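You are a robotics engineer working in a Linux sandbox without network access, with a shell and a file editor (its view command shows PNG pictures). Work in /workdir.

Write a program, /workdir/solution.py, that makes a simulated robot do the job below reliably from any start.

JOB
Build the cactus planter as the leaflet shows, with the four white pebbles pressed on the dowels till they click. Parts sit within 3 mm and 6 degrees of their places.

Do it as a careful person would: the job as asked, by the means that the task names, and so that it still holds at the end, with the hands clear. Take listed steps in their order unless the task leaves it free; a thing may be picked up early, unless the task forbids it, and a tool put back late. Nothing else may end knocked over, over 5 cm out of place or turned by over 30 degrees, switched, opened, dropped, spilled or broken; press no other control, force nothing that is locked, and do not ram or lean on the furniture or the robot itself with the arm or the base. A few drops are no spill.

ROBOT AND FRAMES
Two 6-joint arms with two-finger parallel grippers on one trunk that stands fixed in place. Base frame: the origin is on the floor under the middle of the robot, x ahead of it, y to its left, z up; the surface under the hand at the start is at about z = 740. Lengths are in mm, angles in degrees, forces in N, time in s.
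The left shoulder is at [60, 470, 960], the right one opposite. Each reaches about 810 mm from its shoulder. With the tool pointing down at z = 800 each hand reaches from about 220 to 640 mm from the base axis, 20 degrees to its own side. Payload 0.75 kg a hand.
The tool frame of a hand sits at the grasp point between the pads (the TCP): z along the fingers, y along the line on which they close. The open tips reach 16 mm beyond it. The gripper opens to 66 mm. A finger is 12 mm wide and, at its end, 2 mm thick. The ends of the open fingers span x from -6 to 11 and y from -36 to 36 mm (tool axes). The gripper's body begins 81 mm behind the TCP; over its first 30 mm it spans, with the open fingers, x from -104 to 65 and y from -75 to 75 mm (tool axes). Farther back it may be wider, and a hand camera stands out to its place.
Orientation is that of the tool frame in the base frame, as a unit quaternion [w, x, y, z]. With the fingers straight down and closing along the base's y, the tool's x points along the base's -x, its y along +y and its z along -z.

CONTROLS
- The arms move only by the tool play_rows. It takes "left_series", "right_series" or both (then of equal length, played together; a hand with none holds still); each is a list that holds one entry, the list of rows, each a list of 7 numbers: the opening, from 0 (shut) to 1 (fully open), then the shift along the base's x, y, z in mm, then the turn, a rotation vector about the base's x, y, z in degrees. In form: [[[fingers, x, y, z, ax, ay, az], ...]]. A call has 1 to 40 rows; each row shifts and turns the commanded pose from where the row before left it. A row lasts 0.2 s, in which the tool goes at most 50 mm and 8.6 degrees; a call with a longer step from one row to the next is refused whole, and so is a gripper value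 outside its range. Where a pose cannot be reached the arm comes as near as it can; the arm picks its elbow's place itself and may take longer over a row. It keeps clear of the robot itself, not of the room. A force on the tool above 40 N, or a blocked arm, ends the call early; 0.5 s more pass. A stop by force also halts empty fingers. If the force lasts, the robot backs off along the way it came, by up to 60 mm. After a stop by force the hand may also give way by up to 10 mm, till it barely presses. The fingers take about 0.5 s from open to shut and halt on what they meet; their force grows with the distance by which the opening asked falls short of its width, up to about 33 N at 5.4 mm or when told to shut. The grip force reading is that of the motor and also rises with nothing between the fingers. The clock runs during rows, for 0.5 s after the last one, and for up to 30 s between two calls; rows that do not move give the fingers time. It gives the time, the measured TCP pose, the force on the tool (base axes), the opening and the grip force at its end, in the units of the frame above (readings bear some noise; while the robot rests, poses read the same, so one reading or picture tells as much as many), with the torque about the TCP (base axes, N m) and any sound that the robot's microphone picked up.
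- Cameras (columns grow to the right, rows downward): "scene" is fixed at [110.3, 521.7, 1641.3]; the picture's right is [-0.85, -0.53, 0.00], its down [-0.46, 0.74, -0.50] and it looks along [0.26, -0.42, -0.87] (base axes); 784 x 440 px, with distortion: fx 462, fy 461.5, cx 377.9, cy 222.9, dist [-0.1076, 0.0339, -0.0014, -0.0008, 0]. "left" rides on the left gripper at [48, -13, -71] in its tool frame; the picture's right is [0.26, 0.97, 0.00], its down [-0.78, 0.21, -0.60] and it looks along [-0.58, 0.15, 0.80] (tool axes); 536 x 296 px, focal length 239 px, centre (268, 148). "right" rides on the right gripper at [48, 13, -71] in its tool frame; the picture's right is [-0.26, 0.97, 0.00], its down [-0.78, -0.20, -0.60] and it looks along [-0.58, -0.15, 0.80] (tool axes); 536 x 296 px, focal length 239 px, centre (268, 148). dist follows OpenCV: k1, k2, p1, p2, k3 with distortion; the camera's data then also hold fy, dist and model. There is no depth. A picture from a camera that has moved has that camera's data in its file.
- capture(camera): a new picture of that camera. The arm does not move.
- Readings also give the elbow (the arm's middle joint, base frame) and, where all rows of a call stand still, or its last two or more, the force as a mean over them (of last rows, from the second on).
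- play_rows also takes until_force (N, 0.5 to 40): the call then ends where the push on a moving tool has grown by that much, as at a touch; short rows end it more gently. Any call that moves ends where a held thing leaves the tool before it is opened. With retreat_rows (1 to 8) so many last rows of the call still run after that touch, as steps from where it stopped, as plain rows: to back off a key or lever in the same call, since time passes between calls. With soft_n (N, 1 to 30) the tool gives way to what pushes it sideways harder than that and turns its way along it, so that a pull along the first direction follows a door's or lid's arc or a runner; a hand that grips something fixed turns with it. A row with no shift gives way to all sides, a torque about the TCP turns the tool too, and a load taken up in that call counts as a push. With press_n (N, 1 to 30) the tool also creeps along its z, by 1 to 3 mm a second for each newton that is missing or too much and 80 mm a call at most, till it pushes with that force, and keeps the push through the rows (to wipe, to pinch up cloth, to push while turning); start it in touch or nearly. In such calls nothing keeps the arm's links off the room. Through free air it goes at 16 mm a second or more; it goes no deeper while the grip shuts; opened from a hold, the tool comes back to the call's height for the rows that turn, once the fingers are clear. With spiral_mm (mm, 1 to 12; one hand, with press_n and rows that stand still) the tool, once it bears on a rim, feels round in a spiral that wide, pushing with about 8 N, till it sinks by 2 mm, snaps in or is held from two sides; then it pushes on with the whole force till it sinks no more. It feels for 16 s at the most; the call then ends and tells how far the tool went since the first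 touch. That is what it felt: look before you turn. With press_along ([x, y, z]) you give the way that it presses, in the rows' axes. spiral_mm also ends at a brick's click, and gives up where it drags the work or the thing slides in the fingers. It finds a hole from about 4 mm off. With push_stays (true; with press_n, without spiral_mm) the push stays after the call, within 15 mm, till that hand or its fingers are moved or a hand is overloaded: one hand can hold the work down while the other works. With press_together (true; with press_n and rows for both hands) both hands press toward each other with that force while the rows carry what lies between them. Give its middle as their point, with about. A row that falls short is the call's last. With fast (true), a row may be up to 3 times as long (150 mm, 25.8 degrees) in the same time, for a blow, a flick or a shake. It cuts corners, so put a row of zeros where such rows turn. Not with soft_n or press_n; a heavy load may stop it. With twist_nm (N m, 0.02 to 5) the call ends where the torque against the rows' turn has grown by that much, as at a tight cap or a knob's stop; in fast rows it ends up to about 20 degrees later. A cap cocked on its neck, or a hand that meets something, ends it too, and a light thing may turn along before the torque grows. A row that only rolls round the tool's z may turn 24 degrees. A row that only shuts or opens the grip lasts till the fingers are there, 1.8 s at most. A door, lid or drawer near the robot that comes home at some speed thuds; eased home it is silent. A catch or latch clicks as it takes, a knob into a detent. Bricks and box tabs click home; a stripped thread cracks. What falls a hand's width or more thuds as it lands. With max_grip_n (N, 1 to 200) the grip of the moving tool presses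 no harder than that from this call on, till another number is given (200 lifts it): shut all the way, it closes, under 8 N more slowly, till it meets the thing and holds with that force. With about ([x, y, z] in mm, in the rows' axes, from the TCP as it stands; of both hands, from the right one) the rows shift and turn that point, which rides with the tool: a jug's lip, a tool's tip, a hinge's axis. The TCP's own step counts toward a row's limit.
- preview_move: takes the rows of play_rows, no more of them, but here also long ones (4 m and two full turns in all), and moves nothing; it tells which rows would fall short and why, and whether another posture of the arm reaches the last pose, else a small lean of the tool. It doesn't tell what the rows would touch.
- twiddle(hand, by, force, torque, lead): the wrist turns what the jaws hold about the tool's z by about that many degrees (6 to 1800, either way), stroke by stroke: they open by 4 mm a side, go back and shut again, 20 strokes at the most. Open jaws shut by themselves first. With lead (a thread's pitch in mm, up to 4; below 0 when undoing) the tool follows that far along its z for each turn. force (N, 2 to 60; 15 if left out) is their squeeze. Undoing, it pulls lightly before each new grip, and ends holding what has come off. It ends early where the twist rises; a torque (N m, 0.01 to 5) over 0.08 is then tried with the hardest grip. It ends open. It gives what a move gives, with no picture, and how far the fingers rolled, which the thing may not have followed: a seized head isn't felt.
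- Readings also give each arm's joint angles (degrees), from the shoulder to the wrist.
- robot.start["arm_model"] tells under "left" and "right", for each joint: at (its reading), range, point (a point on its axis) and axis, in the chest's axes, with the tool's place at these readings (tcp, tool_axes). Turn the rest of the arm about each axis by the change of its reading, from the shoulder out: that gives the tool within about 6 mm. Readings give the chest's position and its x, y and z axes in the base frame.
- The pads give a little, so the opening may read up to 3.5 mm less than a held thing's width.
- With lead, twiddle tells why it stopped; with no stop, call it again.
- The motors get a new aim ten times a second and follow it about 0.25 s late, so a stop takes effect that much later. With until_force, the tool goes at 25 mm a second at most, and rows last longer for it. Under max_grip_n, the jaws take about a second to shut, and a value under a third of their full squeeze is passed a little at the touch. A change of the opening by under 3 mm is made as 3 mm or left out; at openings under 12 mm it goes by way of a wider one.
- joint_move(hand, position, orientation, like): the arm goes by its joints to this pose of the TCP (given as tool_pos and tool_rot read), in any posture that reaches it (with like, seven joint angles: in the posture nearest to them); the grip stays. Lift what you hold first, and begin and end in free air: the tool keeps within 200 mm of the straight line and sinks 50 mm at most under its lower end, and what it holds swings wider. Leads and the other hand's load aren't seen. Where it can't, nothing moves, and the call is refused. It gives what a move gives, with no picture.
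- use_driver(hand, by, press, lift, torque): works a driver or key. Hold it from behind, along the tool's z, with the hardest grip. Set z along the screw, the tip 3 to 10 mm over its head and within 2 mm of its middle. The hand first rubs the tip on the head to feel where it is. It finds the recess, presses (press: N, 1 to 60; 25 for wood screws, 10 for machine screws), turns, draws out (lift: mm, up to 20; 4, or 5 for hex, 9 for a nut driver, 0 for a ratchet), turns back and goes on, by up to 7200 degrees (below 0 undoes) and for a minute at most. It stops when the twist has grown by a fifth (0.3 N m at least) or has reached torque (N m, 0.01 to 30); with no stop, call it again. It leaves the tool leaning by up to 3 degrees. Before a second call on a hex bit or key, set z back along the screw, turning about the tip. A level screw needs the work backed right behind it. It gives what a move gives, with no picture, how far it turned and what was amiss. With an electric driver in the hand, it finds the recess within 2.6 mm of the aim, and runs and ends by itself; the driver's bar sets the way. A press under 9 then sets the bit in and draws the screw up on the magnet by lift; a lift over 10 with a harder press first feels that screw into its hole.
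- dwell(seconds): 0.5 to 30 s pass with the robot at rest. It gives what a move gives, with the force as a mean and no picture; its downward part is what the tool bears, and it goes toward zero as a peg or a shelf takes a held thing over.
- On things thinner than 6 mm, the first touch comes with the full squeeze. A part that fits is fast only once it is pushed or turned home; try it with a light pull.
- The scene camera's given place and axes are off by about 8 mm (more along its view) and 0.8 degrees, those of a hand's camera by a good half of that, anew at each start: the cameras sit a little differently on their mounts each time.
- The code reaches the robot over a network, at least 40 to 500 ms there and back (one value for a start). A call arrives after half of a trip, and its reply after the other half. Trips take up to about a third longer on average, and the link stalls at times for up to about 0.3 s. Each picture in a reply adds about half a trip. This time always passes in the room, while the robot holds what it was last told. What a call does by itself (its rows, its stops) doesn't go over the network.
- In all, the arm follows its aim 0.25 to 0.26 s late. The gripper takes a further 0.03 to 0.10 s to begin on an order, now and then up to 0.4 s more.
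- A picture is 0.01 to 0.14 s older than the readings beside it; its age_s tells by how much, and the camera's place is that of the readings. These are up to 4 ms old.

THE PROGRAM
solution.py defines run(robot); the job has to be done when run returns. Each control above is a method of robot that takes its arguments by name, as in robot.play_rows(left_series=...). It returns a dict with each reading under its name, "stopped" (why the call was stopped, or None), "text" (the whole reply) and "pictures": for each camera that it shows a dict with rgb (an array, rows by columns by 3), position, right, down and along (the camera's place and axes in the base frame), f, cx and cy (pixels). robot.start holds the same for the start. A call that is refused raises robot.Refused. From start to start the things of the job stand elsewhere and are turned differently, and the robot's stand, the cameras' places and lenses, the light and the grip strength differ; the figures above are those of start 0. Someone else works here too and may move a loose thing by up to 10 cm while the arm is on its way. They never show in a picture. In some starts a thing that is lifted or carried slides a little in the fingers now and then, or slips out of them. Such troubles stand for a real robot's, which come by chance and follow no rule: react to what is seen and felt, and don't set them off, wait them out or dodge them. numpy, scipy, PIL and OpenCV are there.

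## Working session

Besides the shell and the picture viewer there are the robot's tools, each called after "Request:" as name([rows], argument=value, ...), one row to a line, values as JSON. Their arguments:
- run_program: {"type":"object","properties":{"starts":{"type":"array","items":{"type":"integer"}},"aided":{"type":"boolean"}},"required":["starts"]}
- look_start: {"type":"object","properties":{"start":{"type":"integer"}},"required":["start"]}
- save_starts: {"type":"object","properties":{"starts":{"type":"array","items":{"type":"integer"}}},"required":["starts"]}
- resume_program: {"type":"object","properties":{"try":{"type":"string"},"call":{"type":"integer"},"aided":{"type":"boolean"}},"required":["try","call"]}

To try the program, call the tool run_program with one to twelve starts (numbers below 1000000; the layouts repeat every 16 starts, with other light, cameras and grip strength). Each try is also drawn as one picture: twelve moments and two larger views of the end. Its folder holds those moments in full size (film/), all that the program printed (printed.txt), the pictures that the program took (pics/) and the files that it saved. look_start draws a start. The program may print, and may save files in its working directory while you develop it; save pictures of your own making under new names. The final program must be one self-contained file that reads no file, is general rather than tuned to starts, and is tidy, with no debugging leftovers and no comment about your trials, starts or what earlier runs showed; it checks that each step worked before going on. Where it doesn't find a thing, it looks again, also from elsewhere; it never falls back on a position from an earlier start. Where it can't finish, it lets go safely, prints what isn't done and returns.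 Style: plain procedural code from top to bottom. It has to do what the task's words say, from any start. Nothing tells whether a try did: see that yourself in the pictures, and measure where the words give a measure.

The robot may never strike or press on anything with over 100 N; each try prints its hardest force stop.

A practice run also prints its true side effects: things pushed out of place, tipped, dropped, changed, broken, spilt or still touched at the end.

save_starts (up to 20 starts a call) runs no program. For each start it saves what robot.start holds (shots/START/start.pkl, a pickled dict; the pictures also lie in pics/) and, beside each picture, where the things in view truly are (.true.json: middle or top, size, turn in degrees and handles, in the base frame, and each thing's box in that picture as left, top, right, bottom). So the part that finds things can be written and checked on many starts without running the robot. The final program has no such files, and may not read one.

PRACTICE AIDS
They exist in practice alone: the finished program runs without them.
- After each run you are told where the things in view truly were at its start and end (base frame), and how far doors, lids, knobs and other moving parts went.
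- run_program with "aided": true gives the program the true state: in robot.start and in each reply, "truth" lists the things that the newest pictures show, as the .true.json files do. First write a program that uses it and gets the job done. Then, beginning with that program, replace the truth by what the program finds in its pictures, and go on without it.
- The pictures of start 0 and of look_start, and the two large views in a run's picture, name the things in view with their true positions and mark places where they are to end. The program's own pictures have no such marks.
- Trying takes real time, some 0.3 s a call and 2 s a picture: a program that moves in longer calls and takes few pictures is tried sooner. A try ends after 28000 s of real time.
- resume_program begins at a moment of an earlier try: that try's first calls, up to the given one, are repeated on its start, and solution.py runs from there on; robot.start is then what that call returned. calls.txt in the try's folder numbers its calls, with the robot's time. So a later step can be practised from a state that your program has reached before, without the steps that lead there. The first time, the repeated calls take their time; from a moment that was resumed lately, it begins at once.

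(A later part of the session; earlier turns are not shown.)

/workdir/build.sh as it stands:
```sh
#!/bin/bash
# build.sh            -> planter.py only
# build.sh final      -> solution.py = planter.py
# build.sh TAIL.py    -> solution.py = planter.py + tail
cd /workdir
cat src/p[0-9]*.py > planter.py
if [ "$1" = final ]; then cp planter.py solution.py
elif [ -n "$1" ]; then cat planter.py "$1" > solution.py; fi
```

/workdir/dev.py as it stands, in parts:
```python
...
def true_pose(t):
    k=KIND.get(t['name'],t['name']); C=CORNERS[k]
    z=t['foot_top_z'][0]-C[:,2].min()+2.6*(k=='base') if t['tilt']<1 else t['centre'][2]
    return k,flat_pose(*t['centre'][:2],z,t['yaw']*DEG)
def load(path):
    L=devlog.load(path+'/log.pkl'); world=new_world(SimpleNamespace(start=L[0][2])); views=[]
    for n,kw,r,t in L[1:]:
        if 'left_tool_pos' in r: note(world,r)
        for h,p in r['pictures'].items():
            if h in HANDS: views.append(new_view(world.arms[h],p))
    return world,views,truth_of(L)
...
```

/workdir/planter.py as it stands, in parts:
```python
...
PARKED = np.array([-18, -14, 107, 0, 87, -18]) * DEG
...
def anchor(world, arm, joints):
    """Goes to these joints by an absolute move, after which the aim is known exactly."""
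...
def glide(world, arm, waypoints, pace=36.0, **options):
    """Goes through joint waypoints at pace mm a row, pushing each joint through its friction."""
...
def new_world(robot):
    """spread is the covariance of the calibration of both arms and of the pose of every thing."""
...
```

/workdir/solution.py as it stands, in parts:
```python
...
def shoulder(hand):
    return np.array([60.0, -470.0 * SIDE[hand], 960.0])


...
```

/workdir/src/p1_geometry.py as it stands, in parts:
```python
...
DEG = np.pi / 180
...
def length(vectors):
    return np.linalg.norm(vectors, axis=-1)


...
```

```bash
cd /workdir && cat src/p5_find.py; cat dev.py evalfind.py tail_survey.py devlog.py
```

```text
# ---------------------------------------------------------------- finding things

CELL = 3.0
WHOLE_TABLE = (200, 740, -660, 660)
BOARDS = ("slat board", "cactus board")
CACTI = ("flat cactus", "round cactus", "tall cactus")
KIT = {"base": 1, "bed": 1, "long slat": 4, "short slat": 2, **dict.fromkeys(CACTI, 1), "pebble": 4}
# the colour map that shows a thing from above, its size there, and heights at which to look for it
TOPS = {"slat board": ("blue", 260, 240, [748]), "cactus board": ("blue", 230, 210, [748]),
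        "base": ("orange", 196, 106, [756]), "bed": ("gravel", 140, 50, [796]),
        "long slat": ("dark", 190, 22, [756]), "short slat": ("red", 100, 22, [756]),
        "pebble": ("pebble", 20, 20, [757]), "round cactus": ("lime", 24, 24, [760, 776]),
        "tall cactus": ("green", 19, 19, [755, 785]), "flat cactus": ("teal", 19, 19, [753, 780])}


def grid_of(region, z):
    xs, ys = np.meshgrid(np.arange(region[0], region[1], CELL), np.arange(region[2], region[3], CELL), indexing="ij")
    return np.dstack([xs, ys, np.full(xs.shape, z)]).astype(np.float32)


def covered(view, things):
    """A mask of the pixels that these things fill."""
    camera = camera_of(view)
    mask = np.zeros(view.rgb.shape[:2], np.uint8)
    for thing in things:
        pose = pose_of(thing, view)
        for piece in SHAPES[thing.kind]:
            pixels = pixels_of(view, camera, apply(pose, piece.corners))
            if pixels.min() > -1e4:
                cv2.fillConvexPoly(mask, cv2.convexHull(pixels.round().astype(np.int32)), 1)
    return cv2.dilate(mask, np.ones((5, 5))) > 0


def from_above(views, images, grid):
    """The images' weighted sum at the points of a level grid, and the sum of the weights."""
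    out = np.zeros(grid.shape[:2] + (2,), np.float32)
    for view, image in zip(views, images):
        camera = camera_of(view).astype(np.float32)
        pixels = pixels_of(view, camera, grid)
        squared = (grid[..., 0] - camera[0, 3]) ** 2 + (grid[..., 1] - camera[1, 3]) ** 2
        height = max(camera[2, 3] - grid[0, 0, 2], 1)
        weight = sample(view.clear, pixels) * (height**2 / (squared + height**2)) ** 3 * min(300 / height, 1.2) ** 2
        out[..., 0] += sample(image, pixels) * weight / 255
        out[..., 1] += weight
    return out


def box_contrast(above, size_x, size_y, yaw):
    """How much more of the colour lies in a turned box around each cell than just outside it."""
    half = int(np.hypot(size_x, size_y) / 2 / CELL) + 5
    xs, ys = np.mgrid[-half:half + 1, -half:half + 1] * CELL
    along = abs(xs * np.cos(yaw) + ys * np.sin(yaw)) - size_x / 2
    across = abs(ys * np.cos(yaw) - xs * np.sin(yaw)) - size_y / 2
    means = []
    for zone in (np.maximum(along, across) < 0, (along < 0) & (abs(across - 6) < 4.5), (across < 0) & (abs(along - 6) < 4.5)):
        means.append(cv2.filter2D(above, -1, (zone / zone.sum()).astype(np.float32), borderType=cv2.BORDER_CONSTANT))
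    inside, sides, ends = (mean[..., 0] / (mean[..., 1] + 0.02) for mean in means)
    return (inside - (sides + ends) / 2) * ramp(means[0][..., 1], 0.1, 0.5)


def candidates(world, views, kind, region, count):
    """The likeliest places of a thing of this kind: score, point and yaw."""
    colour, size_x, size_y, heights = TOPS[kind]
    parts = [thing for thing in world.things if thing.kind in KIT and thing.kind != "base"]
    images = [view.maps[colour] * ~covered(view, parts) if kind != "pebble" else view.maps[colour] for view in views]
    yaws = [0.0] if size_x == size_y else np.arange(0, 180, 5 if size_x > 3 * size_y else 7.5) * DEG
    trials, scores = [], []
    for z in heights:
        grid = grid_of(region, z)
        above = from_above(views, images, grid)
        seen = ramp(above[..., 1], 0.02, 0.2)
        above = np.dstack([above[..., 0] / (above[..., 1] + 1e-3) * seen, seen])
        trials += [(z, yaw) for yaw in yaws]
        scores += [box_contrast(above, size_x, size_y, yaw) for yaw in yaws]
    score, which = np.max(scores, 0), np.argmax(scores, 0)
    score[height_at(world.clutter, grid) > TABLE] = 0
    found = []
    while len(found) < count and score.max() > 0.04:
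        cell = np.unravel_index(score.argmax(), score.shape)
        z, yaw = trials[which[cell]]
        found.append((score[cell], np.array([*grid[cell][:2], z], float), yaw))
        near = apply(inverse(flat_pose(*found[-1][1], yaw)), grid)
        score[(abs(near[..., 0]) < size_x / 2 + 12) & (abs(near[..., 1]) < size_y / 2 + 9)] = 0
    return found


def height_at(heights, points):
    """Looks points up in a map of the whole table."""
    rows = np.clip(((points[..., 0] - WHOLE_TABLE[0]) / CELL + 0.5).astype(int), 0, heights.shape[0] - 1)
    columns = np.clip(((points[..., 1] - WHOLE_TABLE[2]) / CELL + 0.5).astype(int), 0, heights.shape[1] - 1)
    return heights[rows, columns]


def ground_under(world, points):
    """The height of the table, board or base plate under each point."""
    points = np.atleast_2d(points)
    ground = np.full(len(points), TABLE)
    for thing in world.things:
        if thing.kind in BOARDS or thing.kind == "base":
            pose, corners = pose_of(thing), SHAPES[thing.kind][0].corners
            over = (abs(apply(inverse(pose), points)[:, :2]) < corners.max(0)[:2]).all(1)
            ground[over] = pose[2, 3] + corners[:, 2].max()
    return ground


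def set_down(world, kind, pose):
    """The pose raised or lowered until the thing rests on the ground under its middle."""
    if kind in BOARDS or kind == "base":
        return shift(z=TABLE + (PLATE / 2 if kind == "base" else 4) - pose[2, 3]) @ pose
    return shift(z=ground_under(world, pose[:3, 3])[0] - apply(pose, CORNERS[kind])[:, 2].min()) @ pose


def ways_to_lie(kind, yaw):
    """Groups of turns in which such a thing comes to rest, the usual first, each with its doubt."""
    level, loose = doubts(6, 0.3, 0.2, 20), doubts(6, 4, 12, 20)
    around = np.arange(0, 360, 45) * DEG
    if kind.endswith("slat"):
        return [[(turn(2, yaw), doubts(6, 5, 8, 6))],
                [(turn(2, yaw) @ turn(0, roll * DEG), doubts(6, 5, 12, 6)) for roll in (-35, 35, 90)]]
    if kind == "pebble":
        level = doubts(6, 0.3, 0.2, 0.1)
        return [[(np.eye(4), level), (turn(0, np.pi), level)]
                + [(turn(2, angle) @ turn(0, np.pi / 2), doubts(6, 0.7, 4, 25)) for angle in around]]
    if kind in CACTI:
        tilts = (75, 115) if kind == "round cactus" else (90,)
        return [[(turn(2, angle), level) for angle in around[:4]],
                [(turn(2, angle) @ turn(0, tilt * DEG), loose) for angle in around for tilt in tilts]]
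    return [[(turn(2, yaw + angle), level) for angle in around[:8 if kind in BOARDS else 1:2]]]


def nearest_views(views, point, count):
    """The views that show the point largest and from above."""
    def merit(view):
        camera = camera_of(view)
        ring = point + circle(8) * 15
        return sample(view.clear, pixels_of(view, camera, ring)[None]).mean() / length(camera[:3, 3] - point)
    ranked = sorted(views, key=merit, reverse=True)
    return [view for view in ranked[:count] if merit(view) > 0]


def recognise(world, views, kind, point, yaw):
    """Tries the ways in which the thing may lie at the point: the best one's support, pose and doubt."""
    views = views if kind in BOARDS else nearest_views(views, point, 6)
    saved = snapshot(world)
    best = (-np.inf, 0.0, None, None)
    scale = max([view.focus / length(camera_of(view)[:3, 3] - point) for view in views], default=1)
    for group in ways_to_lie(kind, yaw):
        for rotation, doubt in group:
            thing = add_thing(world, kind, set_down(world, kind, shift(*point) @ rotation), doubt)
            adjust(world, views, [thing], [7 * scale, 4.5 * scale, 3, 2], learn=False)
            seen, share = support(world, views, thing)
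            merit = seen * (share - 0.4)
            if seen > 40 and merit > best[0]:
                best = (merit, share, thing.pose, doubt)
            restore(world, saved)
        if best[1] > 0.8:
            break
    return best[1:]


def overlaps(world, kind, pose):
    """Whether a thing there would lie within one that is known."""
    points = apply(pose, np.r_[np.zeros((1, 3)), SHAPES[kind][0].corners * 0.3])
    for thing in world.things:
        planes = SHAPES[thing.kind][0].planes
        depth = (apply(inverse(pose_of(thing)), points) @ planes[:, :3].T + planes[:, 3]).max(1)
        if (depth < -1).mean() > 0.4:
            return True
    return False


def discover(world, views, kind, count, region=WHOLE_TABLE):
    """Adds up to count things of this kind that the views show and that are not yet known."""
    added = []
    for score, point, yaw in candidates(world, views, kind, region, count + 4):
        if len(added) == count:
            break
        share, pose, doubt = recognise(world, views, kind, point, yaw)
        if share > 0.5 and not overlaps(world, kind, pose):
            added.append(add_thing(world, kind, pose, doubt))
            added[-1].share, added[-1].score = share, score
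    return added


def map_clutter(world, views):
    """The heights of whatever is on the table but not of the kit, as far as no view shows bare table through it."""
    images = [np.where(covered(view, world.things), 255, view.maps["bare"]).astype(np.uint8) for view in views]
    filled = grid_of(WHOLE_TABLE, 0)[..., 0] > 340
    heights = np.full(filled.shape, TABLE, np.float32)
    for z in np.arange(TABLE + 10, TABLE + 200, 25):
        above = from_above(views, images, grid_of(WHOLE_TABLE, z))
        filled &= above[..., 0] <= 0.3 * above[..., 1]
        filled = cv2.morphologyEx(filled.astype(np.uint8), cv2.MORPH_OPEN, np.ones((11, 11))) > 0
        heights[filled] = z + 20
    world.clutter = cv2.dilate(heights, np.ones((5, 5)))


def calibrate(world, views):
    """Finds both arms' true geometry from the boards and the base, which are large enough to find without it."""
    for view in views:
        mask_fingers(view, 5)
    for arm in world.arms.values():
        arm.table_colour = table_colour([view for view in views if view.arm is arm])
    for view in views:
        paint(view)
    world.clutter = np.full((1, 1), TABLE)
    first_spread = world.spread.copy()
    blue = candidates(world, views, "cactus board", WHOLE_TABLE, 2)
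    orange = candidates(world, views, "base", WHOLE_TABLE, 1)
    if len(blue) < 2 or not orange:
        raise Trouble("the boards and the base are not all to be seen")
    blue.sort(key=lambda found: -found[1][1])
    places = dict(zip((*BOARDS, "base"), blue + orange))
    for kind, (_, point, yaw) in places.items():
        add_thing(world, kind, set_down(world, kind, flat_pose(*point, yaw)), doubts(20, 0.05, 0.02, 10))
    adjust(world, views, world.things, [50, 40, 30, 24, 18, 14, 10])
    rough, world.things = world.things, []
    for thing in rough:
        _, pose, _ = recognise(world, views, thing.kind, thing.pose[:3, 3], yaw_of(thing.pose))
        add_thing(world, thing.kind, set_down(world, thing.kind, flat_pose(*pose[:3, 3], yaw_of(pose))), doubts(20, 0.05, 0.02, 10))
    world.spread[:40] = first_spread[:40]
    world.spread[:, :40] = first_spread[:, :40]
    for view in views:
        mask_fingers(view, 2.5)
    adjust(world, views, world.things, [14, 10, 7, 5, 3, 3, 2])
    for view in views:
        mask_fingers(view)
import os
os.environ['OPENBLAS_NUM_THREADS']='1'
from planter import *
import devlog, plot, pickle, glob, time, json
np.set_printoptions(precision=2,suppress=True,linewidth=200)
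KIND={'planter base':'base','gravel bed':'bed','pebble finial':'pebble','round pebble cactus':'round cactus','tall pebble cactus':'tall cactus','flat pebble cactus':'flat cactus'}
def truth_of(L):
    D={}
    for n,kw,r,t in L:
        for t in r.get('truth',[]):
            if 'yaw' in t and KIND.get(t['name'],t['name']) in SHAPES: D.setdefault((t['name'],tuple(t['centre'])),t)
    return list(D.values())
def true_pose(t):
    k=KIND.get(t['name'],t['name']); C=CORNERS[k]
    z=t['foot_top_z'][0]-C[:,2].min()+2.6*(k=='base') if t['tilt']<1 else t['centre'][2]
    return k,flat_pose(*t['centre'][:2],z,t['yaw']*DEG)
def load(path):
    L=devlog.load(path+'/log.pkl'); world=new_world(SimpleNamespace(start=L[0][2])); views=[]
    for n,kw,r,t in L[1:]:
        if 'left_tool_pos' in r: note(world,r)
        for h,p in r['pictures'].items():
            if h in HANDS: views.append(new_view(world.arms[h],p))
    return world,views,truth_of(L)
def draw(world,view,things=None,z=2,reach=2,crop=None,gamma=1):
    things=things or world.things
    im=cv2.resize((255*(view.rgb[...,::-1]/255.)**gamma).astype(np.uint8),None,fx=z,fy=z,interpolation=cv2.INTER_CUBIC)
    e=find_edges(world,view,things,reach)
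    for p,n,o,t in zip(e.pixels,e.normals,e.off,e.trust):
        a=((p+.5)*z-.5)*16; b=((p+n*o+.5)*z-.5)*16
        cv2.circle(im,tuple(a.astype(int)),int(10+2*z),(0,255,0) if t>0 and abs(o)<1 else (0,0,255) if t==0 else (255,0,255),-1,cv2.LINE_AA,4)
        if t>0: cv2.line(im,tuple(a.astype(int)),tuple(b.astype(int)),(255,0,255),1,cv2.LINE_AA,4)
    if crop is not None:
        c=(pixels_of(view,camera_of(view),crop[0])*z).astype(int); w=crop[1]; im=cv2.copyMakeBorder(im,w,w,w,w,0); c=np.clip(c,0,[536*z,296*z]); im=im[c[1]:c[1]+2*w,c[0]:c[0]+2*w]
    return im
def save(ims,n,name='a',f=1):
    g=plot.grid(ims,n); cv2.imwrite(f'/workdir/v/{name}.png',g if f==1 else cv2.resize(g,None,fx=f,fy=f,interpolation=cv2.INTER_AREA))
from dev import *
import sys
def compare(world,T,verbose=False):
    """align by rigid 2D fit, then list errors"""
    pairs=[];miss=[]
    for t in T:
        k,p=true_pose(t); C=[th for th in world.things if th.kind==k]
        def centre(th):
            X=apply(pose_of(th),np.array([CORNERS[k].min(0)+CORNERS[k].max(0)])/2)[0]; return X
        if not C: miss.append(k); continue
        th=min(C,key=lambda th:length(centre(th)[:2]-p[:2,3]))
        if length(centre(th)[:2]-p[:2,3])>30: miss.append(k); continue
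        pairs.append((th,t,centre(th),p))
    A=np.array([c[:2] for th,t,c,p in pairs]);B=np.array([p[:2,3] for th,t,c,p in pairs]); a=A-A.mean(0);b=B-B.mean(0)
    ang=np.arctan2((a[:,0]*b[:,1]-a[:,1]*b[:,0]).sum(),(a*b).sum()); E=a@turn(2,ang)[:2,:2].T-b; out=[]
    for (th,t,c,p),e in zip(pairs,E):
        P=pose_of(th); lean=lean_of(P)/DEG; per=360 if th.kind=='cactus board' else 180; dy=((yaw_of(P)+ang)/DEG-t['yaw']+per/2)%per-per/2
        if 'slat' in th.kind: lean=min(lean,180-lean)
        bad=length(e)>1.6 or abs(lean-t['tilt'])>3 or (abs(dy)>2 and not any(k in th.kind for k in('pebble','round','tall'))) or getattr(th,'share',1)<.7
        if bad or verbose: out.append('%s e%.1f lean%.0f/%d yaw%.0f z%.1f sh%.2f sc%.2f'%(th.kind,length(e),lean,t['tilt'],dy,c[2]-t['centre'][2],getattr(th,'share',1),getattr(th,'score',1)))
    return 'rms %.2f off %s'%(np.sqrt((E**2).sum(1).mean()),np.r_[B.mean(0)-A.mean(0),ang/DEG].round(1)),miss,len(world.things)-len(pairs),out
def find_all(world,views):
    t0=time.process_time(); calibrate(world,views); t1=time.process_time()
    for kind,count in KIT.items():
        if kind=='pebble': map_clutter(world,views)
        if kind!='base': discover(world,views,kind,count)
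    adjust(world,views,world.things,[3,2])
    return 'cpu %.0f+%.0f'%(t1-t0,time.process_time()-t1)
if __name__=='__main__':
    for s in sys.argv[1:]:
        world,views,T=load(glob.glob(f'runs/00[78]_start{s}')[0]); c=find_all(world,views)
        print(s,c,*compare(world,T),flush=True)
        pickle.dump((world.arms,world.things,world.spread,world.clutter),open(f'v/w{s}.pkl','wb'))

SURVEY = np.array([[-10, 10, 102, 26, 97, -10], [13, 3, 94, 10, 104, 0], [15, 26, 83, -1, 100, 46], [-22, 20, 84, 44, 71, 105], [-12, 8, 87, 36, 66, 134], [30, 35, 43, 31, 109, 47], [44, 33, 54, 35, 84, 59], [43, 45, 54, 33, 48, 38], [67, 20, 64, 1, 96, 48], [66, 28, 82, -39, 78, -116], [34, 34, 72, -34, 60, -140], [55, 35, 58, -28, 63, -111], [37, 49, 30, -10, 82, -149], [-8, 22, 75, -8, 86, -111]])*DEG
def run(robot):
    import sys,pickle; sys.path.insert(0,'/workdir'); import devlog
    robot=devlog.Log(robot)
    world=SimpleNamespace(robot=robot,arms={h:new_arm(h) for h in HANDS})
    note(world,robot.start); out=[]
    for arm in world.arms.values():
        anchor(world,arm,arm.joints-np.array([0,5,0,0,0,0])*DEG); glide(world,arm,[PARKED])
    for arm in world.arms.values():
        for k,q in enumerate(SURVEY):
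            r=glide(world,arm,[q]); q1=arm.joints
            if r['stopped']: print(arm.hand,k,r['stopped'])
            robot.capture(camera=arm.hand)
            play(world,arm,aim_for(arm,q)+SHAKE); out.append((arm.hand,q,q1,arm.joints,arm.aim))
        glide(world,arm,[PARKED])
    pickle.dump(out,open('out.pkl','wb'))
import pickle, time
class Log:
    """dev wrapper: records every call and reply"""
    def __init__(s, robot):
        s.robot=robot; s.start=robot.start; s.Refused=robot.Refused
        s.f=open('log.pkl','wb'); s.n=0; s.t0=time.time(); s.put('start',{},robot.start)
    def put(s,name,kw,r):
        r=dict(r); r['pictures']={c:dict(p) for c,p in r.get('pictures',{}).items()}
        pickle.dump((name,kw,r,time.time()-s.t0),s.f); s.f.flush()
    def __getattr__(s,name):
        def call(**kw):
            s.n+=1
            r=getattr(s.robot,name)(**kw); s.put(name,kw,r); return r
        return call
def load(path):
    out=[]
    with open(path,'rb') as f:
        while True:
            try: out.append(pickle.load(f))
            except EOFError: return out
```

View /workdir/start0/pics/000_scene.png

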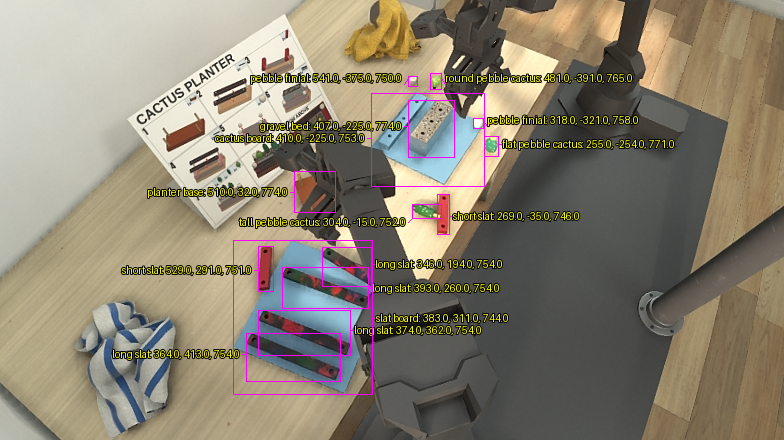

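```bash
cd /workdir && cat > tail_survey.py <<'EOF'

SURVEY = np.array([[-10, 10, 102, 26, 97, -10], [13, 3, 94, 10, 104, 0], [15, 26, 83, -1, 100, 46], [-22, 20, 84, 44, 71, 105], [-12, 8, 87, 36, 66, 134], [30, 35, 43, 31, 109, 47], [44, 33, 54, 35, 84, 59], [43, 45, 54, 33, 48, 38], [67, 20, 64, 1, 96, 48], [66, 28, 82, -39, 78, -116], [34, 34, 72, -34, 60, -140], [55, 35, 58, -28, 63, -111], [37, 49, 30, -10, 82, -149], [-8, 22, 75, -8, 86, -111]])*DEG
def run(robot):
    import sys,pickle; sys.path.insert(0,'/workdir'); import devlog
    robot=devlog.Log(robot)
    world=new_world(robot)
    for arm in world.arms.values():
        anchor(world,arm,arm.joints-np.array([0,5,0,0,0,0])*DEG); glide(world,arm,[PARKED])
    for arm in world.arms.values():
        for k,q in enumerate(SURVEY):
            r=glide(world,arm,[q]); q1=arm.joints
            if r['stopped']: print(arm.hand,k,r['stopped'])
            robot.capture(camera=arm.hand)
        glide(world,arm,[PARKED])
EOF
./build.sh tail_survey.py && python -c "import solution" && echo ok
```

```text
ok
```

Request:
run_program(starts=[40,41,42,43,44,45,46,47], aided=true)

```text
start 40: the program ran to its end; ended at 116 s after 62 calls; force stops 0; side effects: none; picture: runs/008_start40/film.png
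truly, at the start (base frame, mm): planter base middle [560.0, -17.0, 774.0], turned -73.0 degrees; long slat middle [482.0, 158.0, 754.0], turned 8.0 degrees; long slat middle [475.0, 209.0, 754.0], turned 8.0 degrees; long slat middle [460.0, 312.0, 754.0], turned 8.0 degrees; long slat middle [453.0, 364.0, 754.0], turned 8.0 degrees; short slat middle [374.0, 55.0, 746.0], turned -26.0 degrees; short slat middle [484.0, 510.0, 746.0], turned -151.0 degrees; gravel bed middle [457.0, -275.0, 774.0], turned -90.0 degrees; round pebble cactus middle [563.0, -342.0, 773.0], turned -7.0 degrees; tall pebble cactus middle [337.0, -361.0, 775.0], turned -113.0 degrees; flat pebble cactus middle [592.0, -277.0, 771.0], turned -126.0 degrees; pebble finial middle [364.0, -23.0, 750.0], turned -42.0 degrees; pebble finial middle [621.0, -174.0, 750.0], turned 74.0 degrees; pebble finial middle [377.0, -506.0, 750.0], turned -91.0 degrees; pebble finial middle [446.0, -464.0, 750.0], turned -45.0 degrees; slat board middle [467.0, 261.0, 744.0], turned -82.0 degrees
truly, at the end (base frame, mm): planter base middle [560.0, -17.0, 774.0], turned -73.0 degrees; long slat middle [482.0, 158.0, 754.0], turned 8.0 degrees; long slat middle [475.0, 209.0, 754.0], turned 8.0 degrees; long slat middle [460.0, 312.0, 754.0], turned 8.0 degrees; long slat middle [453.0, 364.0, 754.0], turned 8.0 degrees; short slat middle [374.0, 55.0, 746.0], turned -26.0 degrees; short slat middle [484.0, 510.0, 746.0], turned -151.0 degrees; gravel bed middle [457.0, -275.0, 774.0], turned -90.0 degrees; round pebble cactus middle [563.0, -342.0, 773.0], turned -7.0 degrees; flat pebble cactus middle [592.0, -277.0, 771.0], turned -126.0 degrees; pebble finial middle [364.0, -23.0, 750.0], turned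 -42.0 degrees; pebble finial middle [621.0, -174.0, 750.0], turned 74.0 degrees; pebble finial middle [377.0, -506.0, 750.0], turned -91.0 degrees; pebble finial middle [446.0, -464.0, 750.0], turned -45.0 degrees; cactus board middle [460.0, -275.0, 753.0], turned -90.0 degrees

start 41: the program ran to its end; ended at 130 s after 62 calls; force stops 0; side effects: none; picture: runs/008_start41/film.png
truly, at the start (base frame, mm): planter base middle [464.0, -14.0, 774.0], turned 70.0 degrees; long slat middle [459.0, 167.0, 754.0], turned -2.0 degrees; long slat middle [460.0, 219.0, 754.0], turned -2.0 degrees; long slat middle [463.0, 323.0, 754.0], turned -2.0 degrees; long slat middle [498.0, 382.0, 754.0], turned 4.0 degrees; short slat middle [337.0, -11.0, 746.0], turned -103.0 degrees; short slat middle [390.0, 278.0, 754.0], turned 3.0 degrees; gravel bed middle [456.0, -275.0, 774.0], turned -90.0 degrees; round pebble cactus middle [304.0, -415.0, 765.0], turned 84.0 degrees; tall pebble cactus middle [609.0, -73.0, 775.0], turned -44.0 degrees; flat pebble cactus middle [396.0, -206.0, 779.0], turned 9.0 degrees; pebble finial middle [678.0, -349.0, 750.0], turned -54.0 degrees; pebble finial middle [311.0, -217.0, 750.0], turned -39.0 degrees; pebble finial middle [309.0, -346.0, 750.0], turned -157.0 degrees; pebble finial middle [353.0, -437.0, 750.0], turned 20.0 degrees; slat board middle [462.0, 271.0, 744.0], turned -92.0 degrees
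truly, at the end (base frame, mm): planter base middle [464.0, -14.0, 774.0], turned 70.0 degrees; long slat middle [459.0, 167.0, 754.0], turned -2.0 degrees; long slat middle [460.0, 219.0, 754.0], turned -2.0 degrees; long slat middle [463.0, 323.0, 754.0], turned -2.0 degrees; long slat middle [498.0, 382.0, 754.0], turned 4.0 degrees; short slat middle [337.0, -11.0, 746.0], turned -103.0 degrees; short slat middle [390.0, 278.0, 754.0], turned 3.0 degrees; gravel bed middle [456.0, -275.0, 774.0], turned -90.0 degrees; tall pebble cactus middle [609.0, -73.0, 775.0], turned -44.0 degrees; flat pebble cactus middle [396.0, -206.0, 779.0], turned 9.0 degrees; pebble finial middle [678.0, -349.0, 750.0], turned -54.0 degrees; pebble finial middle [311.0, -217.0, 750.0], turned -39.0 degrees; cactus board middle [459.0, -275.0, 753.0], turned -90.0 degrees; slat board middle [462.0, 271.0, 744.0], turned -92.0 degrees

start 42: the program ran to its end; ended at 123 s after 62 calls; force stops 0; side effects: none; picture: runs/008_start42/film.png
truly, at the start (base frame, mm): planter base middle [522.0, -24.0, 774.0], turned -91.0 degrees; long slat middle [469.0, 135.0, 754.0], turned 0.0 degrees; long slat middle [463.0, 223.0, 754.0], turned 173.0 degrees; long slat middle [471.0, 291.0, 754.0], turned 0.0 degrees; long slat middle [439.0, 358.0, 754.0], turned -167.0 degrees; short slat middle [394.0, 67.0, 746.0], turned 167.0 degrees; short slat middle [638.0, 110.0, 746.0], turned 83.0 degrees; gravel bed middle [483.0, -282.0, 774.0], turned -95.0 degrees; round pebble cactus middle [566.0, -435.0, 765.0], turned 179.0 degrees; tall pebble cactus middle [330.0, -342.0, 775.0], turned 16.0 degrees; flat pebble cactus middle [300.0, -258.0, 771.0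], turned 36.0 degrees; pebble finial middle [628.0, -70.0, 750.0], turned 140.0 degrees; pebble finial middle [342.0, -72.0, 750.0], turned -11.0 degrees; pebble finial middle [534.0, -147.0, 751.0], turned 9.0 degrees; pebble finial middle [435.0, -10.0, 750.0], turned 178.0 degrees; slat board middle [470.0, 239.0, 744.0], turned -90.0 degrees
truly, at the end (base frame, mm): planter base middle [522.0, -24.0, 774.0], turned -91.0 degrees; long slat middle [469.0, 135.0, 754.0], turned 0.0 degrees; long slat middle [463.0, 223.0, 754.0], turned 173.0 degrees; long slat middle [471.0, 291.0, 754.0], turned 0.0 degrees; long slat middle [439.0, 358.0, 754.0], turned -167.0 degrees; short slat middle [394.0, 67.0, 746.0], turned 167.0 degrees; short slat middle [638.0, 110.0, 746.0], turned 83.0 degrees; gravel bed middle [483.0, -282.0, 774.0], turned -95.0 degrees; round pebble cactus middle [566.0, -435.0, 765.0], turned 179.0 degrees; flat pebble cactus middle [300.0, -258.0, 771.0], turned 36.0 degrees; pebble finial middle [628.0, -70.0, 750.0], turned 140.0 degrees; pebble finial middle [342.0, -72.0, 750.0], turned -11.0 degrees; pebble finial middle [534.0, -147.0, 751.0], turned 9.0 degrees; pebble finial middle [435.0, -10.0, 750.0], turned 178.0 degrees; cactus board middle [486.0, -282.0, 753.0], turned -95.0 degrees

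start 43: the program ran to its end; ended at 118 s after 62 calls; force stops 0; side effects: none; picture: runs/008_start43/film.png
truly, at the start (base frame, mm): planter base middle [562.0, -104.0, 774.0], turned 0.0 degrees; long slat middle [447.0, 68.0, 754.0], turned -2.0 degrees; long slat middle [448.0, 120.0, 754.0], turned -2.0 degrees; long slat middle [452.0, 224.0, 754.0], turned -2.0 degrees; long slat middle [454.0, 276.0, 754.0], turned -2.0 degrees; short slat middle [654.0, 82.0, 746.0], turned 114.0 degrees; short slat middle [425.0, -163.0, 746.0], turned -98.0 degrees; gravel bed middle [462.0, -317.0, 774.0], turned -94.0 degrees; round pebble cactus middle [382.0, -539.0, 765.0], turned 4.0 degrees; tall pebble cactus middle [418.0, -12.0, 775.0], turned 97.0 degrees; flat pebble cactus middle [292.0, -346.0, 771.0], turned 175.0 degrees; pebble finial middle [606.0, -295.0, 750.0], turned 60.0 degrees; pebble finial middle [351.0, -30.0, 750.0], turned -143.0 degrees; pebble finial middle [296.0, -402.0, 750.0], turned -176.0 degrees; pebble finial middle [626.0, -518.0, 750.0], turned -69.0 degrees; cactus board middle [439.0, -364.0, 753.0], turned -86.0 degrees
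truly, at the end (base frame, mm): planter base middle [562.0, -104.0, 774.0], turned 0.0 degrees; long slat middle [447.0, 68.0, 754.0], turned -2.0 degrees; long slat middle [448.0, 120.0, 754.0], turned -2.0 degrees; long slat middle [452.0, 224.0, 754.0], turned -2.0 degrees; long slat middle [454.0, 276.0, 754.0], turned -2.0 degrees; short slat middle [654.0, 82.0, 746.0], turned 114.0 degrees; short slat middle [425.0, -163.0, 746.0], turned -98.0 degrees; gravel bed middle [462.0, -317.0, 774.0], turned -94.0 degrees; round pebble cactus middle [382.0, -539.0, 765.0], turned 4.0 degrees; tall pebble cactus middle [418.0, -12.0, 775.0], turned 97.0 degrees; flat pebble cactus middle [292.0, -346.0, 771.0], turned 175.0 degrees; pebble finial middle [351.0, -30.0, 750.0], turned -143.0 degrees; pebble finial middle [296.0, -402.0, 750.0], turned -176.0 degrees; pebble finial middle [626.0, -518.0, 750.0], turned -69.0 degrees; cactus board middle [439.0, -364.0, 753.0], turned -86.0 degrees

start 44: the program ran to its end; ended at 141 s after 62 calls; force stops 0; side effects: none; picture: runs/008_start44/film.png
truly, at the start (base frame, mm): planter base middle [531.0, -154.0, 774.0], turned -178.0 degrees; long slat middle [558.0, -29.0, 746.0], turned 174.0 degrees; long slat middle [447.0, 116.0, 754.0], turned 9.0 degrees; long slat middle [431.0, 219.0, 754.0], turned 9.0 degrees; long slat middle [423.0, 271.0, 754.0], turned 9.0 degrees; short slat middle [316.0, 31.0, 751.0], turned -112.0 degrees; short slat middle [582.0, 95.0, 752.0], turned -72.0 degrees; gravel bed middle [452.0, -421.0, 774.0], turned -90.0 degrees; round pebble cactus middle [588.0, -412.0, 765.0], turned -165.0 degrees; tall pebble cactus middle [337.0, -524.0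, 775.0], turned -8.0 degrees; flat pebble cactus middle [545.0, -317.0, 781.0], turned -112.0 degrees; pebble finial middle [397.0, -179.0, 750.0], turned -114.0 degrees; pebble finial middle [395.0, -74.0, 750.0], turned -158.0 degrees; pebble finial middle [337.0, -274.0, 750.0], turned -100.0 degrees; pebble finial middle [523.0, -262.0, 750.0], turned -108.0 degrees; slat board middle [439.0, 168.0, 744.0], turned -81.0 degrees
truly, at the end (base frame, mm): planter base middle [531.0, -154.0, 774.0], turned -178.0 degrees; long slat middle [558.0, -29.0, 746.0], turned 174.0 degrees; long slat middle [447.0, 116.0, 754.0], turned 9.0 degrees; long slat middle [431.0, 219.0, 754.0], turned 9.0 degrees; long slat middle [423.0, 271.0, 754.0], turned 9.0 degrees; short slat middle [582.0, 95.0, 752.0], turned -72.0 degrees; gravel bed middle [452.0, -421.0, 774.0], turned -90.0 degrees; round pebble cactus middle [588.0, -412.0, 765.0], turned -165.0 degrees; tall pebble cactus middle [337.0, -524.0, 775.0], turned -8.0 degrees; flat pebble cactus middle [545.0, -317.0, 781.0], turned -112.0 degrees; pebble finial middle [397.0, -179.0, 750.0], turned -114.0 degrees; pebble finial middle [337.0, -274.0, 750.0], turned -100.0 degrees; pebble finial middle [523.0, -262.0, 750.0], turned -108.0 degrees; cactus board middle [455.0, -421.0, 753.0], turned -90.0 degrees

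start 45: the program ran to its end; ended at 120 s after 62 calls; force stops 0; side effects: none; picture: runs/008_start45/film.png
truly, at the start (base frame, mm): planter base middle [501.0, 12.0, 774.0], turned 96.0 degrees; long slat middle [363.0, 226.0, 754.0], turned 180.0 degrees; long slat middle [412.0, 268.0, 754.0], turned 2.0 degrees; long slat middle [408.0, 372.0, 754.0], turned 2.0 degrees; long slat middle [357.0, 457.0, 753.0], turned -13.0 degrees; short slat middle [312.0, 142.0, 746.0], turned 2.0 degrees; short slat middle [578.0, 239.0, 746.0], turned -109.0 degrees; gravel bed middle [405.0, -270.0, 774.0], turned 81.0 degrees; round pebble cactus middle [571.0, -139.0, 765.0], turned 129.0 degrees; tall pebble cactus middle [347.0, -387.0, 775.0], turned 51.0 degrees; pebble finial middle [364.0, 80.0, 750.0], turned -23.0 degrees; pebble finial middle [269.0, -435.0, 750.0], turned -75.0 degrees; pebble finial middle [264.0, -211.0, 750.0], turned -94.0 degrees; pebble finial middle [608.0, -74.0, 750.0], turned 5.0 degrees; cactus board middle [410.0, -225.0, 753.0], turned -90.0 degrees; slat board middle [410.0, 320.0, 744.0], turned -88.0 degrees
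truly, at the end (base frame, mm): planter base middle [501.0, 12.0, 774.0], turned 96.0 degrees; long slat middle [363.0, 226.0, 754.0], turned 180.0 degrees; long slat middle [412.0, 268.0, 754.0], turned 2.0 degrees; long slat middle [408.0, 372.0, 754.0], turned 2.0 degrees; long slat middle [357.0, 457.0, 753.0], turned -13.0 degrees; short slat middle [312.0, 142.0, 746.0], turned 2.0 degrees; short slat middle [578.0, 239.0, 746.0], turned -109.0 degrees; gravel bed middle [405.0, -270.0, 774.0], turned 81.0 degrees; round pebble cactus middle [571.0, -139.0, 765.0], turned 129.0 degrees; tall pebble cactus middle [347.0, -387.0, 775.0], turned 51.0 degrees; pebble finial middle [364.0, 80.0, 750.0], turned -23.0 degrees; pebble finial middle [269.0, -435.0, 750.0], turned -75.0 degrees; pebble finial middle [608.0, -74.0, 750.0], turned 5.0 degrees; slat board middle [410.0, 320.0, 744.0], turned -88.0 degrees; towel middle [651.0, 591.0, 761.0], its own corners [[757.0, 615.0, 758.0], [757.0, 530.0, 749.0], [607.0, 619.0, 742.0], [560.0, 725.0, 743.0]], 26% lying open

start 46: the program ran to its end; ended at 115 s after 62 calls; force stops 0; side effects: none; picture: runs/008_start46/film.png
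truly, at the start (base frame, mm): planter base middle [415.0, -73.0, 774.0], turned 171.0 degrees; long slat middle [410.0, 111.0, 754.0], turned 0.0 degrees; long slat middle [410.0, 163.0, 754.0], turned 0.0 degrees; long slat middle [410.0, 267.0, 754.0], turned 0.0 degrees; long slat middle [359.0, 317.0, 754.0], turned 179.0 degrees; short slat middle [343.0, 29.0, 746.0], turned -175.0 degrees; short slat middle [371.0, 397.0, 746.0], turned 177.0 degrees; gravel bed middle [410.0, -329.0, 774.0], turned -95.0 degrees; round pebble cactus middle [335.0, -198.0, 765.0], turned 142.0 degrees; tall pebble cactus middle [566.0, -46.0, 775.0], turned 132.0 degrees; flat pebble cactus middle [521.0, -457.0, 771.0], turned -180.0 degrees; pebble finial middle [423.0, -522.0, 750.0], turned 93.0 degrees; pebble finial middle [326.0, -387.0, 758.0], turned 84.0 degrees; pebble finial middle [270.0, -142.0, 750.0], turned -15.0 degrees; pebble finial middle [332.0, -253.0, 758.0], turned -21.0 degrees; slat board middle [410.0, 215.0, 744.0], turned -90.0 degrees
truly, at the end (base frame, mm): planter base middle [415.0, -73.0, 774.0], turned 171.0 degrees; long slat middle [410.0, 111.0, 754.0], turned 0.0 degrees; long slat middle [410.0, 163.0, 754.0], turned 0.0 degrees; long slat middle [410.0, 267.0, 754.0], turned 0.0 degrees; long slat middle [359.0, 317.0, 754.0], turned 179.0 degrees; short slat middle [343.0, 29.0, 746.0], turned -175.0 degrees; short slat middle [371.0, 397.0, 746.0], turned 177.0 degrees; gravel bed middle [410.0, -329.0, 774.0], turned -95.0 degrees; round pebble cactus middle [335.0, -198.0, 765.0], turned 142.0 degrees; tall pebble cactus middle [566.0, -46.0, 775.0], turned 132.0 degrees; flat pebble cactus middle [521.0, -457.0, 771.0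], turned -180.0 degrees; pebble finial middle [423.0, -522.0, 750.0], turned 93.0 degrees; pebble finial middle [326.0, -387.0, 758.0], turned 84.0 degrees; pebble finial middle [270.0, -142.0, 750.0], turned -15.0 degrees; pebble finial middle [332.0, -253.0, 758.0], turned -21.0 degrees; cactus board middle [413.0, -330.0, 753.0], turned -95.0 degrees

start 47: the program ran to its end; ended at 113 s after 62 calls; force stops 0; side effects: none; picture: runs/008_start47/film.png
truly, at the start (base frame, mm): planter base middle [521.0, 12.0, 774.0], turned 12.0 degrees; long slat middle [323.0, -28.0, 746.0], turned -79.0 degrees; long slat middle [465.0, 210.0, 754.0], turned -6.0 degrees; long slat middle [476.0, 313.0, 754.0], turned -6.0 degrees; long slat middle [444.0, 409.0, 752.0], turned -173.0 degrees; short slat middle [369.0, 156.0, 754.0], turned 28.0 degrees; short slat middle [601.0, 245.0, 751.0], turned 86.0 degrees; gravel bed middle [457.0, -275.0, 774.0], turned -90.0 degrees; round pebble cactus middle [330.0, -377.0, 765.0], turned 138.0 degrees; tall pebble cactus middle [622.0, -116.0, 775.0], turned 26.0 degrees; flat pebble cactus middle [402.0, -437.0, 771.0], turned -177.0 degrees; pebble finial middle [315.0, -293.0, 750.0], turned 20.0 degrees; pebble finial middle [527.0, -462.0, 750.0], turned 154.0 degrees; pebble finial middle [558.0, -142.0, 750.0], turned -11.0 degrees; pebble finial middle [385.0, -93.0, 750.0], turned 67.0 degrees; slat board middle [471.0, 261.0, 744.0], turned -96.0 degrees
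truly, at the end (base frame, mm): planter base middle [521.0, 12.0, 774.0], turned 12.0 degrees; long slat middle [323.0, -28.0, 746.0], turned -79.0 degrees; long slat middle [465.0, 210.0, 754.0], turned -6.0 degrees; long slat middle [476.0, 313.0, 754.0], turned -6.0 degrees; long slat middle [444.0, 409.0, 752.0], turned -173.0 degrees; short slat middle [369.0, 156.0, 754.0], turned 28.0 degrees; short slat middle [601.0, 245.0, 751.0], turned 86.0 degrees; gravel bed middle [457.0, -275.0, 774.0], turned -90.0 degrees; round pebble cactus middle [330.0, -377.0, 765.0], turned 138.0 degrees; tall pebble cactus middle [622.0, -116.0, 775.0], turned 26.0 degrees; flat pebble cactus middle [402.0, -437.0, 771.0], turned -177.0 degrees; pebble finial middle [315.0, -293.0, 750.0], turned 20.0 degrees; pebble finial middle [527.0, -462.0, 750.0], turned 154.0 degrees; pebble finial middle [558.0, -142.0, 750.0], turned -11.0 degrees; pebble finial middle [385.0, -93.0, 750.0], turned 67.0 degrees; cactus board middle [460.0, -275.0, 753.0], turned -90.0 degrees
```

```bash
cd /workdir && (python evalfind.py 40 41 42 43 > v/e1.txt 2>&1 & python evalfind.py 44 45 46 47 > v/e2.txt 2>&1; wait); cat v/e1.txt v/e2.txt
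```

```text
40 cpu 5+10 rms 1.86 off [-3.   3.4  0.4] [] 0 ['long slat e1.7 lean1/0 yaw-0 z0.1 sh0.98 sc0.76', 'long slat e2.5 lean3/0 yaw-0 z0.1 sh0.98 sc0.80', 'long slat e2.3 lean3/0 yaw-0 z0.2 sh0.99 sc0.80', 'short slat e3.5 lean3/0 yaw-0 z0.6 sh0.96 sc0.87', 'bed e1.4 lean0/0 yaw0 z-0.8 sh0.61 sc0.49', 'round cactus e2.8 lean0/0 yaw-80 z-0.5 sh0.75 sc0.66', 'tall cactus e1.8 lean0/0 yaw3 z-0.0 sh0.80 sc0.55', 'pebble e2.2 lean0/0 yaw-89 z-0.3 sh0.74 sc0.47', 'pebble e2.7 lean0/0 yaw45 z-0.4 sh0.80 sc0.50']
41 cpu 5+9 rms 1.55 off [-7.8 -4.2 -0.5] [] 0 ['long slat e1.8 lean5/0 yaw0 z0.3 sh0.98 sc0.91', 'long slat e2.2 lean4/0 yaw-0 z0.4 sh0.95 sc0.83', 'short slat e1.9 lean0/0 yaw0 z0.2 sh0.97 sc0.91', 'round cactus e2.3 lean0/0 yaw-2 z-0.8 sh0.82 sc0.52', 'flat cactus e0.7 lean0/0 yaw3 z-0.6 sh0.79 sc0.56', 'pebble e2.3 lean0/0 yaw53 z-0.1 sh0.76 sc0.48', 'pebble e0.9 lean96/0 yaw-36 z0.4 sh0.69 sc0.47', 'pebble e2.4 lean0/0 yaw-24 z-0.5 sh0.75 sc0.49', 'pebble e1.9 lean0/0 yaw-21 z-0.4 sh0.85 sc0.51']
42 cpu 5+10 rms 1.93 off [-0.3 -2.2 -0.2] [] 0 ['long slat e2.2 lean1/0 yaw0 z-0.1 sh0.96 sc0.78', 'long slat e2.9 lean7/0 yaw-0 z-0.4 sh0.97 sc0.91', 'long slat e2.5 lean8/0 yaw-0 z-0.2 sh0.88 sc0.78', 'short slat e1.7 lean0/0 yaw-0 z-0.3 sh0.97 sc0.82', 'bed e1.8 lean0/0 yaw1 z-1.0 sh0.63 sc0.65', 'round cactus e2.7 lean0/0 yaw3 z-1.0 sh0.75 sc0.62', 'tall cactus e2.7 lean0/0 yaw-6 z-0.1 sh0.74 sc0.60', 'flat cactus e2.9 lean0/0 yaw-3 z-1.1 sh0.62 sc0.37', 'pebble e0.8 lean91/0 yaw-50 z0.6 sh0.69 sc0.46', 'slat board e2.8 lean0/0 yaw-0 z0.0 sh1.00 sc1.00', 'cactus board e1.8 lean0/0 yaw0 z0.0 sh1.00 sc1.00']
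43 cpu 5+10 rms 1.36 off [-0.1  0.9  0. ] [] 0 ['long slat e1.8 lean1/0 yaw-0 z0.7 sh0.99 sc0.88', 'long slat e2.1 lean0/0 yaw0 z0.3 sh0.96 sc0.82', 'short slat e1.4 lean4/0 yaw-0 z0.1 sh0.96 sc0.77', 'round cactus e2.3 lean0/0 yaw-13 z-0.7 sh0.74 sc0.77', 'pebble e0.6 lean88/0 yaw23 z0.9 sh0.60 sc0.46', 'pebble e1.0 lean0/0 yaw-37 z-0.5 sh0.69 sc0.46', 'pebble e1.3 lean180/180 yaw-4 z-0.4 sh0.70 sc0.40', 'pebble e2.2 lean0/0 yaw69 z-0.0 sh0.71 sc0.46']
44 cpu 5+21 rms 4.12 off [-18.8  -6.8  -0.3] ['long slat', 'long slat', 'long slat', 'long slat', 'short slat', 'short slat', 'bed', 'round cactus', 'tall cactus', 'flat cactus', 'pebble', 'pebble', 'pebble'] 1 ['pebble e6.3 lean90/0 yaw82 z2.2 sh0.55 sc0.38', 'slat board e2.4 lean0/0 yaw-89 z-0.0 sh1.00 sc1.00', 'cactus board e4.7 lean0/0 yaw-90 z-0.1 sh1.00 sc1.00']
45 cpu 5+9 rms 3.69 off [-4.2 -4.4 -0.6] [] 0 ['base e1.7 lean0/0 yaw-0 z0.7 sh1.00 sc1.00', 'long slat e2.5 lean2/0 yaw0 z-0.3 sh0.99 sc0.84', 'long slat e3.2 lean11/10 yaw-0 z-0.6 sh0.89 sc0.60', 'short slat e2.1 lean0/0 yaw0 z-0.7 sh0.97 sc0.78', 'bed e11.4 lean0/0 yaw0 z-0.5 sh0.53 sc0.51', 'round cactus e2.5 lean0/0 yaw4 z-0.8 sh0.81 sc0.59', 'tall cactus e4.4 lean0/0 yaw-3 z0.3 sh0.77 sc0.49', 'pebble e1.3 lean0/0 yaw22 z-0.7 sh0.70 sc0.50', 'pebble e3.3 lean0/0 yaw74 z-0.2 sh0.57 sc0.55', 'pebble e2.4 lean0/0 yaw-87 z-0.4 sh0.80 sc0.47', 'pebble e1.8 lean0/0 yaw-6 z-0.2 sh0.72 sc0.47', 'cactus board e2.4 lean0/0 yaw-0 z0.0 sh1.00 sc1.00', 'slat board e2.7 lean0/0 yaw-0 z0.1 sh1.00 sc1.00', 'flat cactus e3.5 lean0/0 yaw-4 z-1.0 sh0.74 sc0.35']
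46 cpu 5+8 rms 1.57 off [-1.2  0.  -0.2] [] 0 ['long slat e0.7 lean4/0 yaw0 z-0.0 sh0.95 sc0.87', 'long slat e1.9 lean9/0 yaw0 z-1.0 sh0.93 sc0.85', 'long slat e2.5 lean1/0 yaw-0 z-0.6 sh0.95 sc0.83', 'short slat e3.4 lean1/0 yaw0 z-0.9 sh0.91 sc0.81', 'bed e2.0 lean0/0 yaw-0 z-0.4 sh0.83 sc0.56', 'tall cactus e1.7 lean0/0 yaw9 z0.3 sh0.84 sc0.57', 'flat cactus e1.8 lean0/0 yaw-2 z-0.3 sh0.88 sc0.38', 'pebble e1.3 lean90/0 yaw23 z1.0 sh0.72 sc0.49', 'pebble e1.9 lean0/0 yaw-84 z-0.1 sh0.88 sc0.39']
47 cpu 5+8 rms 1.79 off [-2.8 -1.2  0. ] [] 0 ['long slat e2.5 lean2/0 yaw-0 z-0.3 sh0.98 sc0.85', 'long slat e3.6 lean13/10 yaw-0 z-1.0 sh0.83 sc0.74', 'short slat e1.6 lean1/0 yaw-0 z-0.4 sh0.96 sc0.89', 'short slat e1.6 lean28/25 yaw-1 z-1.3 sh0.95 sc0.86', 'flat cactus e2.5 lean0/0 yaw-1 z-0.6 sh0.82 sc0.34', 'pebble e3.0 lean0/0 yaw26 z-0.1 sh0.76 sc0.49', 'pebble e0.6 lean90/0 yaw-56 z0.7 sh0.66 sc0.50', 'pebble e0.7 lean0/0 yaw-67 z-0.6 sh0.68 sc0.46', 'slat board e2.0 lean0/0 yaw-0 z-0.0 sh1.00 sc1.00']
```

```bash
cd /workdir && cat > t.py <<'EOF'
from dev import *
for s in [32,36,37,38,39,40,41,42,43,46,47]:
    world,views,T=load(glob.glob(f'runs/00[78]_start{s}')[0])
    arms,things,spread,clutter=pickle.load(open(f'v/w{s}.pkl','rb'))
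    A=[];B=[]
    for t in T:
        k,p=true_pose(t)
        if 'cactus' in k and 'board' not in k or k=='bed' or t['tilt']>1: continue
        C=[th for th in things if th.kind==k]
        if not C: continue
        th=min(C,key=lambda th:length(th.pose[:2,3]-p[:2,3]))
        if length(th.pose[:2,3]-p[:2,3])<25: A.append(th.pose[:2,3]);B.append(p[:2,3])
    A=np.array(A);B=np.array(B); m=B.mean(0)
    X=np.c_[B-m,np.ones(len(B))]; M=np.linalg.lstsq(X,A-B,rcond=None)[0]; R=A-B-X@M
    print(s,'affine %%',(M[:2]*100).ravel(),'res',np.sqrt((R**2).sum(1).mean()).round(2), [ (a.true.shoulder[:3,3]-a.stated.shoulder[:3,3]).round(1).tolist()+[round(a.true.upper-300,1),round(a.true.fore-300,1)] for a in arms.values()], views[0].focus, views[-1].focus)
EOF
python t.py
```

```text
32 affine %% [ 0.21 -0.08 -0.06  0.48] res 0.46 [[-0.2, 2.3, 0.5, np.float64(2.1), np.float64(1.7)], [0.4, -3.1, 0.7, np.float64(0.7), np.float64(1.8)]] 238.9 238.9
36 affine %% [ 0.46 -0.52  0.54  0.43] res 0.34 [[-2.0, 3.0, -1.0, np.float64(1.1), np.float64(0.7)], [0.4, -2.7, -1.3, np.float64(2.0), np.float64(1.1)]] 238.9 238.9
37 affine %% [ 0.56  0.82 -0.67  0.73] res 0.42 [[1.2, 2.6, 1.5, np.float64(2.1), np.float64(2.6)], [-0.7, -3.6, -2.4, np.float64(2.3), np.float64(1.8)]] 238.9 238.9
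38 affine %% [ 0.66 -0.19  0.22  0.74] res 0.44 [[-0.3, 1.1, 1.0, np.float64(2.3), np.float64(2.9)], [0.4, -0.8, -2.1, np.float64(1.9), np.float64(2.4)]] 238.9 238.9
39 affine %% [ 0.39 -0.21  0.29  0.7 ] res 0.55 [[1.1, 0.2, -0.7, np.float64(3.2), np.float64(1.7)], [-1.5, -0.5, 0.0, np.float64(1.2), np.float64(1.3)]] 238.9 238.9
40 affine %% [ 0.12 -0.93  0.7   0.56] res 0.58 [[-0.7, 1.0, -0.6, np.float64(2.0), np.float64(1.8)], [0.3, -0.4, -1.9, np.float64(1.4), np.float64(2.2)]] 238.9 238.9
41 affine %% [ 0.52  0.83 -0.96  0.5 ] res 0.61 [[0.6, 1.0, -1.5, np.float64(1.5), np.float64(1.6)], [-0.5, -2.2, -1.7, np.float64(1.4), np.float64(1.3)]] 238.9 238.9
42 affine %% [ 0.41  0.2  -0.46  0.75] res 0.67 [[0.7, 1.1, 1.4, np.float64(1.8), np.float64(1.7)], [0.8, -0.8, -3.2, np.float64(2.1), np.float64(1.9)]] 238.9 238.9
43 affine %% [ 0.33 -0.13  0.09  0.48] res 0.44 [[0.5, 3.7, 2.3, np.float64(1.5), np.float64(1.5)], [0.0, -4.2, -1.4, np.float64(1.8), np.float64(1.9)]] 238.9 238.9
46 affine %% [ 0.54  0.25 -0.35  0.48] res 0.54 [[0.2, 1.7, -0.4, np.float64(2.6), np.float64(2.7)], [-0.9, -2.0, -1.6, np.float64(1.3), np.float64(1.6)]] 238.9 238.9
47 affine %% [ 0.48 -0.14  0.04  0.63] res 0.45 [[-0.6, 3.0, -1.2, np.float64(2.8), np.float64(2.0)], [1.4, -1.9, -0.3, np.float64(1.7), np.float64(1.7)]] 238.9 238.9
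```

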